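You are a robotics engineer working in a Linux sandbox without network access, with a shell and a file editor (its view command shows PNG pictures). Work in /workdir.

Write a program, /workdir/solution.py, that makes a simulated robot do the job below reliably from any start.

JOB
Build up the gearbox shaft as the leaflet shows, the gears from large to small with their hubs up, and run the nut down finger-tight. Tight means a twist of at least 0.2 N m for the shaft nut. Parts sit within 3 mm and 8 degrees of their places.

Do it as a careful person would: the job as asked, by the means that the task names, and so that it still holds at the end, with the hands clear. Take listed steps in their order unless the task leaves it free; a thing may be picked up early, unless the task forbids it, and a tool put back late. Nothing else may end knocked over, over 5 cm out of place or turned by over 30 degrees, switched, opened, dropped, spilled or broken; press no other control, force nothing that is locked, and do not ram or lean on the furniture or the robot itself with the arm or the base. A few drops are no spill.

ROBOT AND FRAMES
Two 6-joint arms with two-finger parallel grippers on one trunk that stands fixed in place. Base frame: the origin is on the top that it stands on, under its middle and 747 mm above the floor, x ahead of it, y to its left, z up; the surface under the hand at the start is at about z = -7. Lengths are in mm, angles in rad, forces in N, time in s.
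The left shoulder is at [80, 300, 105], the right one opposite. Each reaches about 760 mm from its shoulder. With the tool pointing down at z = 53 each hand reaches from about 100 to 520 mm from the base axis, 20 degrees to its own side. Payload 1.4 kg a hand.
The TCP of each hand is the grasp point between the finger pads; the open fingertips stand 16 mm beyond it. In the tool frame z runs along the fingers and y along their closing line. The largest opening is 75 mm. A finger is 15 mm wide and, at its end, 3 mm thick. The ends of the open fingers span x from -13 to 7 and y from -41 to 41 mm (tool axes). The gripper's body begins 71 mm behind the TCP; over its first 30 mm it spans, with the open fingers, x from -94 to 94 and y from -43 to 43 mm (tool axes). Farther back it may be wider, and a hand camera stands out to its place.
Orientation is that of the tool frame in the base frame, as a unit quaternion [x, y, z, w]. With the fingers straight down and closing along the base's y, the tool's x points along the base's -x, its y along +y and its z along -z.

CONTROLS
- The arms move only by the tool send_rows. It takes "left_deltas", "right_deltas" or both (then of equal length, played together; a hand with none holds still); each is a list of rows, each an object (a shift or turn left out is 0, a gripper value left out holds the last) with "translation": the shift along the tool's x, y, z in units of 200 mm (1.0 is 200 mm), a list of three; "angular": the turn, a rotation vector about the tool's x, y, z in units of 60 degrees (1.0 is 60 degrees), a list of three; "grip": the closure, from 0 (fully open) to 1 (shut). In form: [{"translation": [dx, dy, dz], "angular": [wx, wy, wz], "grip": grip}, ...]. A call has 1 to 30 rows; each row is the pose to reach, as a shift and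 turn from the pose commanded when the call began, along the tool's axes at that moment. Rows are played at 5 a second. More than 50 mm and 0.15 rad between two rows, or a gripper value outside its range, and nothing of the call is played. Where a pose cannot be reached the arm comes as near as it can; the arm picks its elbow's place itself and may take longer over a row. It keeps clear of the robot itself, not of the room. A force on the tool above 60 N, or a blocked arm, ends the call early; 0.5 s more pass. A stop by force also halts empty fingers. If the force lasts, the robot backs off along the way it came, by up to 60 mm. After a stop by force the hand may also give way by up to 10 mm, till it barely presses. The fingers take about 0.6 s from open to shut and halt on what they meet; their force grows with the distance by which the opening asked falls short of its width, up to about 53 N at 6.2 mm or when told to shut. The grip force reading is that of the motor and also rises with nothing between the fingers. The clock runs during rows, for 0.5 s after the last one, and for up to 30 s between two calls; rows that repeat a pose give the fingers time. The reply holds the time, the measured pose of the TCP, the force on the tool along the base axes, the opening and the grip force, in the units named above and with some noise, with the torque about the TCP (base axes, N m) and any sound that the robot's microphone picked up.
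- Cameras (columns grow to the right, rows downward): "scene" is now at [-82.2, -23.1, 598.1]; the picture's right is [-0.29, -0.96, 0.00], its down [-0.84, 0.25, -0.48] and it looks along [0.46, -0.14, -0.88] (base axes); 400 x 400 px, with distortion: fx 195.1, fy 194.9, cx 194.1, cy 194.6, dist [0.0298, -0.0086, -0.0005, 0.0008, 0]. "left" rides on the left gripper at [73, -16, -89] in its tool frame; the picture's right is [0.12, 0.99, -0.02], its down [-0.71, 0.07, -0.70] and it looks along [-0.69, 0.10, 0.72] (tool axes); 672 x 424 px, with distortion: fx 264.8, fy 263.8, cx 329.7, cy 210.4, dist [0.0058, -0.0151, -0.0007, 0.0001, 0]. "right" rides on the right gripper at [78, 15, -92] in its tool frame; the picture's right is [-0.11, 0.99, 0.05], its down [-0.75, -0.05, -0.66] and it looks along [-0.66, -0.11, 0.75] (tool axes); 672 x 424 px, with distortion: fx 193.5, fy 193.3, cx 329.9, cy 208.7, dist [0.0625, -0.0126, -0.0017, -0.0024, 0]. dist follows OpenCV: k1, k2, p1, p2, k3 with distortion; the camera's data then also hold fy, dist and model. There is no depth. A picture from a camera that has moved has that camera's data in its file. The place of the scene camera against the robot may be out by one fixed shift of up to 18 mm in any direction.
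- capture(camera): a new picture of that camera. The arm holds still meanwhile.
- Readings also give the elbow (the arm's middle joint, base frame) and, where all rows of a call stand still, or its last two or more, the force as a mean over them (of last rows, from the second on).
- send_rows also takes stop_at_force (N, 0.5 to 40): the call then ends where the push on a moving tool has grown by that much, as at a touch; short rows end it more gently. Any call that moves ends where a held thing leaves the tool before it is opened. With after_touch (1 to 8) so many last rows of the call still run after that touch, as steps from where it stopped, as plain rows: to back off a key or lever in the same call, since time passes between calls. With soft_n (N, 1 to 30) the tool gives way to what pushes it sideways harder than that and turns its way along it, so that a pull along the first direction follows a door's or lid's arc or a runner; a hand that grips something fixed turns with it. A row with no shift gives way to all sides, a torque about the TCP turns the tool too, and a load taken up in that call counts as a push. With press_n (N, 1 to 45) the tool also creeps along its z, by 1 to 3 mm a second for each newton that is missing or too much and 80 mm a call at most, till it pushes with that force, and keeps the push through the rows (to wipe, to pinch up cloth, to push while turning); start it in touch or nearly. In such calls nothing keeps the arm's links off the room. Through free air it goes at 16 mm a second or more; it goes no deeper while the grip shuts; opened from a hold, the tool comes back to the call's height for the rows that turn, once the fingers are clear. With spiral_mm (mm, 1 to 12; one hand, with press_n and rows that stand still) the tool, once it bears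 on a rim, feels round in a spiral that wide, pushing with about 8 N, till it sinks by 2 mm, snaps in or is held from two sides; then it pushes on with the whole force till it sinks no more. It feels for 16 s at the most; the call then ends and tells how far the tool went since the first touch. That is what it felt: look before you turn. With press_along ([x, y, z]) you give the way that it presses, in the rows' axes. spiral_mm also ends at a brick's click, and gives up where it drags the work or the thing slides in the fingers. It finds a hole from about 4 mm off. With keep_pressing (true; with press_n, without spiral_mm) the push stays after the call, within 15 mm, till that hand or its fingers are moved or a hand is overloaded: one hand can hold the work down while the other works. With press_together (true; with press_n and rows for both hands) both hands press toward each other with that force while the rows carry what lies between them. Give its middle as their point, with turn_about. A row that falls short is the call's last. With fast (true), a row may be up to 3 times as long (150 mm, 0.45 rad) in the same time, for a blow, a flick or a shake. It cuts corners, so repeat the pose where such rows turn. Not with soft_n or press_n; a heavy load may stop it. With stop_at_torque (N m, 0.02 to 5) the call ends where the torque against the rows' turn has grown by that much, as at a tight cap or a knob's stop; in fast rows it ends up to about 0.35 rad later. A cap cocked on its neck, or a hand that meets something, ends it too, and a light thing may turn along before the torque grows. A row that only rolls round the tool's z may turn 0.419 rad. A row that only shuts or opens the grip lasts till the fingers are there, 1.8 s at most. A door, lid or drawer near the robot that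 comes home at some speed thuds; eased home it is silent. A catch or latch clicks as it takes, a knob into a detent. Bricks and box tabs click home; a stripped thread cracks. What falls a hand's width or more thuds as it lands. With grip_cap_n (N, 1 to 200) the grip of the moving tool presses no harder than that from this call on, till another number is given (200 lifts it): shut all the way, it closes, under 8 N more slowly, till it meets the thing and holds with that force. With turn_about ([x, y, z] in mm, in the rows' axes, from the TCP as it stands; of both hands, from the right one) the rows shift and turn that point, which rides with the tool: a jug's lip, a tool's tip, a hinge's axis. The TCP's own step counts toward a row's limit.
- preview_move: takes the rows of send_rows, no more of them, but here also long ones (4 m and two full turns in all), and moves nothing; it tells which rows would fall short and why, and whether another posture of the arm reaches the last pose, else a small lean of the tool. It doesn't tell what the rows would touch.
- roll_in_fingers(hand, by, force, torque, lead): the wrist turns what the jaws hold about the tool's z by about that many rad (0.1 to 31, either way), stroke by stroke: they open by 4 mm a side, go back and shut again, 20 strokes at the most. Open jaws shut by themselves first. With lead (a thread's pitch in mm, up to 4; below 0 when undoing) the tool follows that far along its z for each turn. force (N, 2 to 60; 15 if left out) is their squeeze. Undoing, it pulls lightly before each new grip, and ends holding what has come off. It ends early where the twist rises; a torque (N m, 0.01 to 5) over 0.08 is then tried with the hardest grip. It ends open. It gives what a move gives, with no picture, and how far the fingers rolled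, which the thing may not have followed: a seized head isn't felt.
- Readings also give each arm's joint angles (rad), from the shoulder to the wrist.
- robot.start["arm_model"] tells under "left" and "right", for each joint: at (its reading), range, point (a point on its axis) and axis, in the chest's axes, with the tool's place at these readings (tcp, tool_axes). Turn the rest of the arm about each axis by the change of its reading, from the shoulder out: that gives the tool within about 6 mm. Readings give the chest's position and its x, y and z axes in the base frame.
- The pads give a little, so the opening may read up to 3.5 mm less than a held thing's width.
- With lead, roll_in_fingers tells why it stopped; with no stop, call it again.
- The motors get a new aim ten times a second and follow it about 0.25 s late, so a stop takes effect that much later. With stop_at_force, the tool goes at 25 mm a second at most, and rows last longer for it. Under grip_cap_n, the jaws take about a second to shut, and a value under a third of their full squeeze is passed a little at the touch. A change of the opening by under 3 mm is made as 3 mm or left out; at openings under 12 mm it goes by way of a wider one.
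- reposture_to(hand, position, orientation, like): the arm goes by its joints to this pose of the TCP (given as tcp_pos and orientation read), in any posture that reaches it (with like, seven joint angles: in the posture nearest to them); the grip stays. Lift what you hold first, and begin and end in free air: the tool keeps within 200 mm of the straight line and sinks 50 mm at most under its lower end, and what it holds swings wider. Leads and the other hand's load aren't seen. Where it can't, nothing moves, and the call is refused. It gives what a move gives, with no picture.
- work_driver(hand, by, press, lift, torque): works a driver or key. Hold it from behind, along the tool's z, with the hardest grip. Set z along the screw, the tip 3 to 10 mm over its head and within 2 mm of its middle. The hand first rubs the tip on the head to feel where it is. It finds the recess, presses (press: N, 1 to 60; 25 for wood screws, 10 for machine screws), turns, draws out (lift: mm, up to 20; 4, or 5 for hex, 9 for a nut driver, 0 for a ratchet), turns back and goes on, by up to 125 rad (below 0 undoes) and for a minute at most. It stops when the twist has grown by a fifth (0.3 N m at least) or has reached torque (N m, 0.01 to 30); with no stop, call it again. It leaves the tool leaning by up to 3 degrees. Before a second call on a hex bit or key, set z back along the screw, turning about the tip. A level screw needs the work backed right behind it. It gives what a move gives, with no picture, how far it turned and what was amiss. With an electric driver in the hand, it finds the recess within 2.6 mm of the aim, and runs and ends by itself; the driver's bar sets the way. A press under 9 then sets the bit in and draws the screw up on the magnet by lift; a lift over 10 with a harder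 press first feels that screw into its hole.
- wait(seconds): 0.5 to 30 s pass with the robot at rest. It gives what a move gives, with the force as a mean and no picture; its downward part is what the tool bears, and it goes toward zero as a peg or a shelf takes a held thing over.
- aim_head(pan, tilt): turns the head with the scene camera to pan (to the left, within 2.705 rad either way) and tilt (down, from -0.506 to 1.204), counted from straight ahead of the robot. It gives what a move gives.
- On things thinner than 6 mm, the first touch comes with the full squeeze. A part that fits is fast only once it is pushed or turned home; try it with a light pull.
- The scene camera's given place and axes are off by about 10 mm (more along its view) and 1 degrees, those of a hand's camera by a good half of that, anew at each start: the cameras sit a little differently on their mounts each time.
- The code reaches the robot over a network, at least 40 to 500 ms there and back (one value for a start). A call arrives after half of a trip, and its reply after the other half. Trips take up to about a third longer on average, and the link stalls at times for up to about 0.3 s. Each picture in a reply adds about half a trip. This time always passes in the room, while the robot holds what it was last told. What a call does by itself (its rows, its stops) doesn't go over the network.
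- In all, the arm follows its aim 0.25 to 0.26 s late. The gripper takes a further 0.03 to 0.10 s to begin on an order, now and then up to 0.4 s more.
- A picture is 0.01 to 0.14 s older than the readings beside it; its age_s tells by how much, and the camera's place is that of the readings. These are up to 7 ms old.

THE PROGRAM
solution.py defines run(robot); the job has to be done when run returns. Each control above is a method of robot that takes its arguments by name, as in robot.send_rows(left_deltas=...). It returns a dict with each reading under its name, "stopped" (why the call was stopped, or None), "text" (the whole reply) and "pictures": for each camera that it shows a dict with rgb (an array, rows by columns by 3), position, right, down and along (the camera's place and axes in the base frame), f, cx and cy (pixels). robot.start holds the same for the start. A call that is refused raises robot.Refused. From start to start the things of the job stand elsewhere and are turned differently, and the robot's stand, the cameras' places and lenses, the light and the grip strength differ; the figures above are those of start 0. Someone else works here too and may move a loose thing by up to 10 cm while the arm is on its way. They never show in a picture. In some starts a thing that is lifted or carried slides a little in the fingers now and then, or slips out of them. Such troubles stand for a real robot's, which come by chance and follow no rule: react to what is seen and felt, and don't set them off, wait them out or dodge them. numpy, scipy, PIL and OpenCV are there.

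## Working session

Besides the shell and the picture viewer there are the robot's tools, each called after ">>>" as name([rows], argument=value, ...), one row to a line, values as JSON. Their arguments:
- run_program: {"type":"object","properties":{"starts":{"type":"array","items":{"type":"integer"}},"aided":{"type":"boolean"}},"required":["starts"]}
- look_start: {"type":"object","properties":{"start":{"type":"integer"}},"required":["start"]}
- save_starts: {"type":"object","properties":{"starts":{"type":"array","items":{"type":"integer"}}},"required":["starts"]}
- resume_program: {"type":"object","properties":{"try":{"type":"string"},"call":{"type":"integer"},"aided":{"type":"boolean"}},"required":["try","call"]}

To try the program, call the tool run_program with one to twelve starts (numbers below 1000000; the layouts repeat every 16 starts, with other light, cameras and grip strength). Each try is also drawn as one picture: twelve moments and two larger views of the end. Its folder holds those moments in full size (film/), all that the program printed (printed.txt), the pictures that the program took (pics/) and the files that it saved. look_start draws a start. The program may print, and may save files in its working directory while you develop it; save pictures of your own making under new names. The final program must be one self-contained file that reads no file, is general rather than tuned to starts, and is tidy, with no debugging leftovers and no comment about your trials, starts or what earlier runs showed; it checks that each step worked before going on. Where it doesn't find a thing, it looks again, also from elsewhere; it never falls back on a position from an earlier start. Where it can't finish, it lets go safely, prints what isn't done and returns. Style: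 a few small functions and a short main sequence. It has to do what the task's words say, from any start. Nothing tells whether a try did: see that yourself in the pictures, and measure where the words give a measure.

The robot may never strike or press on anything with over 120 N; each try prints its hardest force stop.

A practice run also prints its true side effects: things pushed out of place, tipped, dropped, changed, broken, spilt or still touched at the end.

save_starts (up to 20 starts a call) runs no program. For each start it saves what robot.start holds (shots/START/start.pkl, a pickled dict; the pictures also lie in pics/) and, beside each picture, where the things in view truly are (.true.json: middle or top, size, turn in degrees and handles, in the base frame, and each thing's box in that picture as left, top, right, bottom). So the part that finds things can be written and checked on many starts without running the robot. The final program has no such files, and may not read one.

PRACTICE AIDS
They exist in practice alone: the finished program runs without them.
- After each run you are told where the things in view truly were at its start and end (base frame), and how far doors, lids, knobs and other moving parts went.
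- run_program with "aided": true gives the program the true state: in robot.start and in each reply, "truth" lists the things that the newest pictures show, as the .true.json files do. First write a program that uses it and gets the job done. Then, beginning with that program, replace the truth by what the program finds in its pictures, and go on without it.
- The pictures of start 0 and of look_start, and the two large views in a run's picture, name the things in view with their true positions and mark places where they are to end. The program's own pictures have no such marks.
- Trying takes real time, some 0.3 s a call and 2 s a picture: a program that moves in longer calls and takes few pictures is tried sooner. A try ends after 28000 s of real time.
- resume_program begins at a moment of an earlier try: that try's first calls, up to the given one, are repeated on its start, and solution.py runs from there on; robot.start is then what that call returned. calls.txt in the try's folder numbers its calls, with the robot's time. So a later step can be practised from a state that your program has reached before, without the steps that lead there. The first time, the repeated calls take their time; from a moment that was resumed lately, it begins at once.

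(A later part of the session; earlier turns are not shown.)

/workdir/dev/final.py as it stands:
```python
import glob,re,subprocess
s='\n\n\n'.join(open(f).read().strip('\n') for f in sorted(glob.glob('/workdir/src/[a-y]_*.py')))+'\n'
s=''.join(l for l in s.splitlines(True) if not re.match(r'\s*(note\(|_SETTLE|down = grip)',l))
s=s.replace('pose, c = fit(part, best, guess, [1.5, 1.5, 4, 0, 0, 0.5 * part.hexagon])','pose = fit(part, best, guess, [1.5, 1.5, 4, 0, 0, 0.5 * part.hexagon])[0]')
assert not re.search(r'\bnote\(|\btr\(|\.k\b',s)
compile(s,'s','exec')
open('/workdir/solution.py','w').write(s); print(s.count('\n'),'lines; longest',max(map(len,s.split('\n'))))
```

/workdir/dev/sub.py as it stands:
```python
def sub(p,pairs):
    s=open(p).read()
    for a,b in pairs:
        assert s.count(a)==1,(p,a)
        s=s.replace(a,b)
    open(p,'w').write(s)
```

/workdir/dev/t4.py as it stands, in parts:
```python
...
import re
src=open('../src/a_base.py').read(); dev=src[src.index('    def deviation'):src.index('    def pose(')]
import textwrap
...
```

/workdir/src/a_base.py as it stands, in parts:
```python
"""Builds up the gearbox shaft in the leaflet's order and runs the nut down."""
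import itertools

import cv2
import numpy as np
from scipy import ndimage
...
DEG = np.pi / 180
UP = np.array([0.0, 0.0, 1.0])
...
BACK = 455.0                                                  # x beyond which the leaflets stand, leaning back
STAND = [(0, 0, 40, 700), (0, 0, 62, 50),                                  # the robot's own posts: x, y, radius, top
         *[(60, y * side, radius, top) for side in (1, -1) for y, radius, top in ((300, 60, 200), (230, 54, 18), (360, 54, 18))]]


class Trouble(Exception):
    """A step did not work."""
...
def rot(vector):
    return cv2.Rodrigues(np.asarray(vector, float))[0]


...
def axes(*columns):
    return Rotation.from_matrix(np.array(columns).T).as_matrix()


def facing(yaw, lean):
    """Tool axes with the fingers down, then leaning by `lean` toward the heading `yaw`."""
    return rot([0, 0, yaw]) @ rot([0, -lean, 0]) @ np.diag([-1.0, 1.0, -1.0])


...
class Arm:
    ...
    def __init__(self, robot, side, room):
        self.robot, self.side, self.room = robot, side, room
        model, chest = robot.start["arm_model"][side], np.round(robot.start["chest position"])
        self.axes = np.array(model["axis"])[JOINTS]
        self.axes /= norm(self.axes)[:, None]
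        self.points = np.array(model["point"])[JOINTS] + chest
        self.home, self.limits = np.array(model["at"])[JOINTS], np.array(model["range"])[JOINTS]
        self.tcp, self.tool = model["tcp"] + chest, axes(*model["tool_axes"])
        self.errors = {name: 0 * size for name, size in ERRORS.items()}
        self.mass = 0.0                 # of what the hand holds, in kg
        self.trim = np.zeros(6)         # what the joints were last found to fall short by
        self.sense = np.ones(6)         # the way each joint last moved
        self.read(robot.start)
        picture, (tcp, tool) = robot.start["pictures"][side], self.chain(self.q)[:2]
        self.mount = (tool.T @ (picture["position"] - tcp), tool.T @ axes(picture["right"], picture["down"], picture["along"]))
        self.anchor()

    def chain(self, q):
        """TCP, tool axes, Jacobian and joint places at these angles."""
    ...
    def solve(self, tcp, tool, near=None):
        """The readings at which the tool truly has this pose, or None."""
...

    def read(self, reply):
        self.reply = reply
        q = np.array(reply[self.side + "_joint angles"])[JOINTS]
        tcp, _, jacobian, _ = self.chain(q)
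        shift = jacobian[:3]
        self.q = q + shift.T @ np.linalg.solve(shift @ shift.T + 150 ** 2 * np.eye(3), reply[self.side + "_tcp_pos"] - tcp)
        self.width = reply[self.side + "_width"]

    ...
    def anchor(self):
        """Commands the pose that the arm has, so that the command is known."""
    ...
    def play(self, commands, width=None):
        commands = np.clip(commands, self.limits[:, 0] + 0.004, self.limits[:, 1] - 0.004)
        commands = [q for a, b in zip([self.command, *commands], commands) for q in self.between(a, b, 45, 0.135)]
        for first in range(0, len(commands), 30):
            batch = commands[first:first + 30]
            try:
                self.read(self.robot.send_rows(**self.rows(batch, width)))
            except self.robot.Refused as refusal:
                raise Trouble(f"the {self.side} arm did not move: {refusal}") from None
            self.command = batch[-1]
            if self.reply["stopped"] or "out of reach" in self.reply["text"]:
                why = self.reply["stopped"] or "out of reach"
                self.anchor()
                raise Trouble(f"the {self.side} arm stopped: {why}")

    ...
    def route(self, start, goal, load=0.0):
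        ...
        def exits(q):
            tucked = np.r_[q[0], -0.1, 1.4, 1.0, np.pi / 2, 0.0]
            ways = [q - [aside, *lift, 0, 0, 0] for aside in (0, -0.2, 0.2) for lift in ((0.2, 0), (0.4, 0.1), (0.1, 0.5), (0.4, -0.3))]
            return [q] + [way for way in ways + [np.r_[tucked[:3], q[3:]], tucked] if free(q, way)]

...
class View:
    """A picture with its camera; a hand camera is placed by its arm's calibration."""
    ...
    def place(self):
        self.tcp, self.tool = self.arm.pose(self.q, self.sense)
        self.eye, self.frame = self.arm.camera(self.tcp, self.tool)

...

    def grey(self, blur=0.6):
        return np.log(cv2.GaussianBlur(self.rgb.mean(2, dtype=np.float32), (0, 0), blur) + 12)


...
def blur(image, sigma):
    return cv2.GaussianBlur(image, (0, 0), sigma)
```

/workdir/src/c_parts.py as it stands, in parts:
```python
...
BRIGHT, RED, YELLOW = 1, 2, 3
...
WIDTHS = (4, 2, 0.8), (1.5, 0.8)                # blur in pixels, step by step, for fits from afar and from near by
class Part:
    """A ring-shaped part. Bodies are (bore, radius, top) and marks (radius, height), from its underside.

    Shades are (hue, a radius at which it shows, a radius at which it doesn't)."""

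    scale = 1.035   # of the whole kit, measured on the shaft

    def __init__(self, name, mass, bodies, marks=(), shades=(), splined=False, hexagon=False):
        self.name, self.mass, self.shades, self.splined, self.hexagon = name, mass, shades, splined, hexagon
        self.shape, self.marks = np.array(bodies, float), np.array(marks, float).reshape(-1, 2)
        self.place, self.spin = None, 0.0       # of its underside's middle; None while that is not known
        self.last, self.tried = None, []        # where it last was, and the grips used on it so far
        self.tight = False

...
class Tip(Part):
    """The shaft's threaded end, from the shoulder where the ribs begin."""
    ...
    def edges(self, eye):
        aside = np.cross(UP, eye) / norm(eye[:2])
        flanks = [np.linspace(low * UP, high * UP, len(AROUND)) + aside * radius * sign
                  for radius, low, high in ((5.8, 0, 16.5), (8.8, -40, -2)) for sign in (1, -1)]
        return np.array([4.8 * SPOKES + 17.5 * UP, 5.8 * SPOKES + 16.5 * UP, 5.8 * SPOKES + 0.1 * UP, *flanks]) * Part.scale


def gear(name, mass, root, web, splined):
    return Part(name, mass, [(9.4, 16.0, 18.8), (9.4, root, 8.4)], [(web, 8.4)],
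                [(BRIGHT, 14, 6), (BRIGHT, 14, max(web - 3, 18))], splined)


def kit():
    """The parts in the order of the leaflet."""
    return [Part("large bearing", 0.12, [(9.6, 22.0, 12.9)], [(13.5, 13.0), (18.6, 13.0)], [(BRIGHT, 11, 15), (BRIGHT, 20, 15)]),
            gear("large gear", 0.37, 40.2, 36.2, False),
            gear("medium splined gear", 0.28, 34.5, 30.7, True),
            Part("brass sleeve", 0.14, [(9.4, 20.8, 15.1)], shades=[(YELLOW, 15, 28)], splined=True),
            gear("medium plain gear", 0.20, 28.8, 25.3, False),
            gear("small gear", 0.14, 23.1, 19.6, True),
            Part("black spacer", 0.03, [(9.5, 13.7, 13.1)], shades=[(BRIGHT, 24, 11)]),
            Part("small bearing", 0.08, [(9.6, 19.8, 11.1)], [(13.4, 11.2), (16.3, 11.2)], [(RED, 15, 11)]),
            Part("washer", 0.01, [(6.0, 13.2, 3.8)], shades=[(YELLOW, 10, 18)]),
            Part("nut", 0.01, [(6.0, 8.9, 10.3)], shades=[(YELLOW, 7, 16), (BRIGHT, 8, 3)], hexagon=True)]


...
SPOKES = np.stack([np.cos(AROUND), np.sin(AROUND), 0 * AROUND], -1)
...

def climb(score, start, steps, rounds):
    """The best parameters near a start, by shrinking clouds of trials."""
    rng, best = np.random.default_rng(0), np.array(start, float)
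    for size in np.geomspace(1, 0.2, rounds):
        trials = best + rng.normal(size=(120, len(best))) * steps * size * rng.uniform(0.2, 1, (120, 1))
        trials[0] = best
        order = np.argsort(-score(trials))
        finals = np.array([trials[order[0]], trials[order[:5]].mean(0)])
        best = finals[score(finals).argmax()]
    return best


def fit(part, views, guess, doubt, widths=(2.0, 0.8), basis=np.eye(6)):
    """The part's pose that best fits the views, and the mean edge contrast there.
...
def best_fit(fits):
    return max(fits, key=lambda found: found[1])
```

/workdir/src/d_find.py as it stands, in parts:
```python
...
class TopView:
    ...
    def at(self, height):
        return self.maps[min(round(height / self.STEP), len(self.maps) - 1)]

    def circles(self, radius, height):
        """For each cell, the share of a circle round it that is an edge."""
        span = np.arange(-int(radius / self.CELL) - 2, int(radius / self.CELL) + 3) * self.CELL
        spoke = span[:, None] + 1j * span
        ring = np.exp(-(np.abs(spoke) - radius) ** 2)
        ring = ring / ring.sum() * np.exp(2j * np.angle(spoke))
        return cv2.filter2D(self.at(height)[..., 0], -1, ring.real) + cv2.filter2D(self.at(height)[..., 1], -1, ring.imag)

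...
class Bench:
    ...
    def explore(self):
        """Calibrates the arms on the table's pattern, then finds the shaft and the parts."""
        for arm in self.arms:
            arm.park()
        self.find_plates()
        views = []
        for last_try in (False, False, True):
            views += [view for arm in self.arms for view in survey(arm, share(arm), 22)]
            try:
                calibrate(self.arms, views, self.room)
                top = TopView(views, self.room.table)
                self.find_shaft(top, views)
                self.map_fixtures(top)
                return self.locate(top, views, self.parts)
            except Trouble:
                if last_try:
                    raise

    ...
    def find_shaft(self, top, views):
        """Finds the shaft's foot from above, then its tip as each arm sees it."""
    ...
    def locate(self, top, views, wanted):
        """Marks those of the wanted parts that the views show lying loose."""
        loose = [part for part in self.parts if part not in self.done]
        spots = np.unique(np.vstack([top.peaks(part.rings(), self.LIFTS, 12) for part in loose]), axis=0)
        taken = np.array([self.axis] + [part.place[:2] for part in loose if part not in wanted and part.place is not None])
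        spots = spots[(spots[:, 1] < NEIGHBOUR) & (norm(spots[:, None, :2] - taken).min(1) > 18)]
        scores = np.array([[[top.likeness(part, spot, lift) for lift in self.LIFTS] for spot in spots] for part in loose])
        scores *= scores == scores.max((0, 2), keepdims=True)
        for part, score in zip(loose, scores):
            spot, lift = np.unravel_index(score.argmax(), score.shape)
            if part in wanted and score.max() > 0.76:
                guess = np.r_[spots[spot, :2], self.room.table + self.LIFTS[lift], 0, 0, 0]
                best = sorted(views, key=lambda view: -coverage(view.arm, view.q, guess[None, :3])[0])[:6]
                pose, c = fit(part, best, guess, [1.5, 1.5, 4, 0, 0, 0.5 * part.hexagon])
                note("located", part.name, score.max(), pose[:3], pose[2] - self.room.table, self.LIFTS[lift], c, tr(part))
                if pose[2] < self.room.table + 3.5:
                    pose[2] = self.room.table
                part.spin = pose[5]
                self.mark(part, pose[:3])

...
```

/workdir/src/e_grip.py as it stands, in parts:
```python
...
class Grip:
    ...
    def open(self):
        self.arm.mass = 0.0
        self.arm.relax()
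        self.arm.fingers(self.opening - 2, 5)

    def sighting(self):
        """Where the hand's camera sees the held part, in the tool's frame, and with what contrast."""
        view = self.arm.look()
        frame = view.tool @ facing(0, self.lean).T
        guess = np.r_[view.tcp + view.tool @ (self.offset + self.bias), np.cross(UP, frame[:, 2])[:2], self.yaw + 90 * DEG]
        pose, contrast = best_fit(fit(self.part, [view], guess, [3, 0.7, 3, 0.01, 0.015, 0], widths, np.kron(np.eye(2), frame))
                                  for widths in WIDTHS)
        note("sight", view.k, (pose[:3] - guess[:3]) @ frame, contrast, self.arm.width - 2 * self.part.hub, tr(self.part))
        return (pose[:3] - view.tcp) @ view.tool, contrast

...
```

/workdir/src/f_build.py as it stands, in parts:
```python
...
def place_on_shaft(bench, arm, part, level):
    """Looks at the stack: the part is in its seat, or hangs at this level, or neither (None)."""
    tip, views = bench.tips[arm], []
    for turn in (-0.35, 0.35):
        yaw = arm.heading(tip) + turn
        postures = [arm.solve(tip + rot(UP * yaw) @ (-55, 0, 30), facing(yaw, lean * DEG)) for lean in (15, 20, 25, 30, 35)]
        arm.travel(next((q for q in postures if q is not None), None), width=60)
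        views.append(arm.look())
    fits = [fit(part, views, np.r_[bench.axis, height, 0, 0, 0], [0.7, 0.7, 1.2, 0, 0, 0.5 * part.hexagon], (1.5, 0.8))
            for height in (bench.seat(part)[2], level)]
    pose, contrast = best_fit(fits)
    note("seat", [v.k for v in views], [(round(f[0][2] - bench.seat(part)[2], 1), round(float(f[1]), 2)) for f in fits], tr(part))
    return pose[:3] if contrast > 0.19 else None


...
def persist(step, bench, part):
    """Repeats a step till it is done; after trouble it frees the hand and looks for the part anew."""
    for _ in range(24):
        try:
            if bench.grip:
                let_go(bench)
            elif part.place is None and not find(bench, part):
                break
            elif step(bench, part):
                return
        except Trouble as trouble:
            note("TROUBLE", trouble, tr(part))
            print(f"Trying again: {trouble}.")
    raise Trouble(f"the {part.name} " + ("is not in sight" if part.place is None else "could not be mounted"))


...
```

```bash
cd /workdir && cp -r src dev/src_v35 && cat > /tmp/e.py <<'EOF'
exec(open('/workdir/dev/sub.py').read())
sub('src/a_base.py',[
('''"""Builds up the gearbox shaft in the leaflet's order and runs the nut down."""''',
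'''"""Builds up the gearbox shaft in the leaflet's order and runs the nut down.

The hand cameras first survey the table; their overlapping pictures calibrate the arms and show the shaft and the
parts. Each part is then taken by its hub, felt over the shaft and looked at in its seat before the next one follows.
"""'''),
('''STAND = [(0, 0, 40, 700), (0, 0, 62, 50),                                  # the robot's own posts: x, y, radius, top
         *[(60, y * side, radius, top) for side in (1, -1) for y, radius, top in ((300, 60, 200), (230, 54, 18), (360, 54, 18))]]''',
'''STAND = [(0, 0, 40, 700), (0, 0, 62, 50),                     # the robot's own posts: x, y, radius, top
         *[(60, y * side, radius, top) for side in (1, -1)
           for y, radius, top in ((300, 60, 200), (230, 54, 18), (360, 54, 18))]]'''),
('''        picture, (tcp, tool) = robot.start["pictures"][side], self.chain(self.q)[:2]
        self.mount = (tool.T @ (picture["position"] - tcp), tool.T @ axes(picture["right"], picture["down"], picture["along"]))''',
'''        view, (tcp, tool) = View(robot.start["pictures"][side]), self.chain(self.q)[:2]
        self.mount = (tool.T @ (view.eye - tcp), tool.T @ view.frame)       # the camera in the tool's frame'''),
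('''        shift = jacobian[:3]
        self.q = q + shift.T @ np.linalg.solve(shift @ shift.T + 150 ** 2 * np.eye(3), reply[self.side + "_tcp_pos"] - tcp)''',
'''        shift, miss = jacobian[:3], reply[self.side + "_tcp_pos"] - tcp
        self.q = q + shift.T @ np.linalg.solve(shift @ shift.T + 150 ** 2 * np.eye(3), miss)'''),
('''    def read(self, reply):
''','''    def read(self, reply):
        """Takes the joint angles from a reply, refined by the TCP's reading."""
'''),
('''            ways = [q - [aside, *lift, 0, 0, 0] for aside in (0, -0.2, 0.2) for lift in ((0.2, 0), (0.4, 0.1), (0.1, 0.5), (0.4, -0.3))]''',
'''            ways = [q - [aside, *lift, 0, 0, 0] for aside in (0, -0.2, 0.2)
                    for lift in ((0.2, 0), (0.4, 0.1), (0.1, 0.5), (0.4, -0.3))]'''),
('''    def grey(self, blur=0.6):
        return np.log(cv2.GaussianBlur(self.rgb.mean(2, dtype=np.float32), (0, 0), blur) + 12)''',
'''    def grey(self, sigma):
        return np.log(blur(self.rgb.mean(2, dtype=np.float32), sigma) + 12)'''),
('''                why = self.reply["stopped"] or "out of reach"
                self.anchor()
                raise Trouble(f"the {self.side} arm stopped: {why}")''',
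'''                why = self.reply["stopped"] or f"the {self.side} arm fell short"
                self.anchor()
                raise Trouble(why)'''),
])
sub('src/c_parts.py',[
('''marks=(), shades=(), splined=False, hexagon=False):
        self.name, self.mass, self.shades, self.splined, self.hexagon = name, mass, shades, splined, hexagon''',
'''marks=(), shades=(), hexagon=False):
        self.name, self.mass, self.shades, self.hexagon = name, mass, shades, hexagon'''),
('''        return np.array([4.8 * SPOKES + 17.5 * UP, 5.8 * SPOKES + 16.5 * UP, 5.8 * SPOKES + 0.1 * UP, *flanks]) * Part.scale''',
'''        circles = [radius * SPOKES + height * UP for radius, height in ((4.8, 17.5), (5.8, 16.5), (5.8, 0.1))]
        return np.array(circles + flanks) * Part.scale'''),
('root, web, splined):','root, web):'),(', 18))], splined)',', 18))])'),
('''(18.6, 13.0)], [(BRIGHT, 11, 15), (BRIGHT, 20, 15)]),''','''(18.6, 13.0)],
                 [(BRIGHT, 11, 15), (BRIGHT, 20, 15)]),'''),
('36.2, False)','36.2)'),('30.7, True)','30.7)'),('25.3, False)','25.3)'),('19.6, True)','19.6)'),(', splined=True',''),
('''def climb(score, start, steps, rounds):
    """The best parameters near a start, by shrinking clouds of trials."""
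    rng, best = np.random.default_rng(0), np.array(start, float)
    for size in np.geomspace(1, 0.2, rounds):
        trials = best + rng.normal(size=(120, len(best))) * steps * size * rng.uniform(0.2, 1, (120, 1))
        trials[0] = best
        order = np.argsort(-score(trials))
        finals = np.array([trials[order[0]], trials[order[:5]].mean(0)])''',
'''def climb(score, guess, steps, rounds):
    """The best parameters near a guess, by shrinking clouds of samples."""
    rng, best = np.random.default_rng(0), np.array(guess, float)
    for size in np.geomspace(1, 0.2, rounds):
        cloud = best + rng.normal(size=(120, len(best))) * steps * size * rng.uniform(0.2, 1, (120, 1))
        cloud[0] = best
        order = np.argsort(-score(cloud))
        finals = np.array([cloud[order[0]], cloud[order[:5]].mean(0)])'''),
('''    scale = 1.035   # of the whole kit, measured on the shaft''','''    scale = 1.035   # of the whole kit; find_shaft() measures it'''),
])
sub('src/d_find.py',[
('''        return cv2.filter2D(self.at(height)[..., 0], -1, ring.real) + cv2.filter2D(self.at(height)[..., 1], -1, ring.imag)''',
'''        layer = self.at(height)
        return cv2.filter2D(layer[..., 0], -1, ring.real) + cv2.filter2D(layer[..., 1], -1, ring.imag)'''),
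('''        for arm in self.arms:
            seen = fit(Tip(), close[arm], shoulder, [0.6, 0.6, 0.6, 0, 0, 0], (1.2, 0.8))[0] if len(close[arm]) > 2 else shoulder''',
'''        for arm, own in close.items():
            seen = fit(Tip(), own, shoulder, [0.6, 0.6, 0.6, 0, 0, 0], (1.2, 0.8))[0] if len(own) > 2 else shoulder'''),
('''        taken = np.array([self.axis] + [part.place[:2] for part in loose if part not in wanted and part.place is not None])''',
'''        taken = [self.axis] + [part.place[:2] for part in loose if part not in wanted and part.place is not None]'''),
('''for lift in self.LIFTS] for spot in spots] for part in loose])''','''for lift in self.LIFTS] for spot in spots]
                           for part in loose])'''),
])
sub('src/e_grip.py',[
('''        guess = np.r_[view.tcp + view.tool @ (self.offset + self.bias), np.cross(UP, frame[:, 2])[:2], self.yaw + 90 * DEG]
        pose, contrast = best_fit(fit(self.part, [view], guess, [3, 0.7, 3, 0.01, 0.015, 0], widths, np.kron(np.eye(2), frame))
                                  for widths in WIDTHS)''',
'''        place, tilt = view.tcp + view.tool @ (self.offset + self.bias), np.cross(UP, frame[:, 2])[:2]
        guess, doubt = np.r_[place, tilt, self.yaw + 90 * DEG], [3, 0.7, 3, 0.01, 0.015, 0]
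        pose, contrast = best_fit(fit(self.part, [view], guess, doubt, widths, np.kron(np.eye(2), frame))
                                  for widths in WIDTHS)'''),
])
sub('src/f_build.py',[
('''        postures = [arm.solve(tip + rot(UP * yaw) @ (-55, 0, 30), facing(yaw, lean * DEG)) for lean in (15, 20, 25, 30, 35)]''',
'''        tcp = tip + rot(UP * yaw) @ (-55, 0, 30)
        postures = [arm.solve(tcp, facing(yaw, lean * DEG)) for lean in (15, 20, 25, 30, 35)]'''),
('''    except Trouble as trouble:
        print(f"Stopped''','''    except (Trouble, robot.Refused) as trouble:
        print(f"Stopped'''),
])
EOF
python3 /tmp/e.py && python3 dev/final.py && cp solution.py dev/final_v2.py && sed -n '/^def find_bore/,/^def grasp_on/p;/^def let_go/,/^def place_on/p;/^def persist/,$p' solution.py
```

```text
1357 lines; longest 120
def find_bore(grip, tip):
    """Dabs the part on the tip, ever farther from where it should fit, till it sinks; True if it did."""
    depth, enough = (7, 2) if grip.part.hexagon else (14, 7)
    shifts = sorted(itertools.product(range(-7, 4, 2), (-2, 0, 2)), key=lambda s: np.hypot(s[0] + 1.2, 1.4 * s[1]))
    for shift in shifts[:3] + shifts:
        aim = tip + rot(UP * grip.yaw)[:, :2] @ shift
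        grip.arm.settle(grip.path(aim + UP * 7, 2), 1.5)
        if not grip.holds():
            break
        for more in (0, 1.5):
            sunk = feel_down(grip, aim, depth + more, 2.5 + more)
            if sunk > enough and grip.centred(tip):
                return True
        if grip.part.hexagon:       # the nut sinks so little that it is judged against where the tip was felt
            enough = np.clip(sunk + 2.5, 0, enough)
        grip.arm.trim = np.zeros(6)
        grip.rise(tip[2] + 14)
    return False


def fetch(bench, grip, tip):
    """Takes the part from where it lies and sets it over the shaft's thread."""
    if not take(bench, grip):
        raise Trouble(f"the {grip.part.name} sits askew in the fingers")
    go_over_tip(grip, tip)
    if not grip.correct(UP):
        raise Trouble(f"the {grip.part.name} has shifted in the fingers")
    if not find_bore(grip, tip):
        raise Trouble(f"the {grip.part.name} does not go over the shaft")


def grasp_on_shaft(grip, place):
def let_go(bench):
    """Frees the hand and takes it clear: a held part stays on the shaft or goes back to the table."""
    grip = bench.grip
    part, tip, place = grip.part, bench.tips[grip.arm], grip.place()
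    threaded = bench.on_shaft(place) and place[2] < tip[2] - (2 if part.hexagon else 7)
    clear = tip[2] + 16 if bench.on_shaft(place) else bench.room.table + HOVER
    if grip.holds() and not threaded and place[2] > part.last[2] + 4:
        grip.rise(clear)
        return put_down(bench, grip, *next(open_spots(bench, grip, part.last), (part.last, grip.yaw)))
    if grip.arm.width > 5 or bench.on_shaft(place):     # shut fingers may stand in a bore
        grip.open()
    grip.rise(clear)
    bench.grip, part.last = None, place
    if threaded:
        bench.mark(part, place_on_shaft(bench, grip.arm, part, place[2]))


def place_on_shaft(bench, arm, part, level):
def persist(step, bench, part):
    """Repeats a step till it is done; after trouble it frees the hand and looks for the part anew."""
    for _ in range(24):
        try:
            if bench.grip:
                let_go(bench)
            elif part.place is None and not find(bench, part):
                break
            elif step(bench, part):
                return
        except Trouble as trouble:
            print(f"Trying again: {trouble}.")
    raise Trouble(f"the {part.name} " + ("is not in sight" if part.place is None else "could not be mounted"))


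def withdraw(bench):
    """Lets go of anything still held and takes the hands clear."""
    for _ in range(4):
        try:
            if bench.grip:
                let_go(bench)
            return bench.room.busy.park()
        except Trouble as trouble:
            print(f"While withdrawing: {trouble}.")


def run(robot):
    bench = Bench(robot)
    try:
        bench.explore()
        for part in bench.parts:
            persist(clear_away, bench, part)
        for part in bench.parts:
            persist(mount, bench, part)
            bench.done.append(part)
    except (Trouble, robot.Refused) as trouble:
        print(f"Stopped: {trouble}. Not done:", ", ".join(part.name for part in bench.parts if part not in bench.done))
    withdraw(bench)
```

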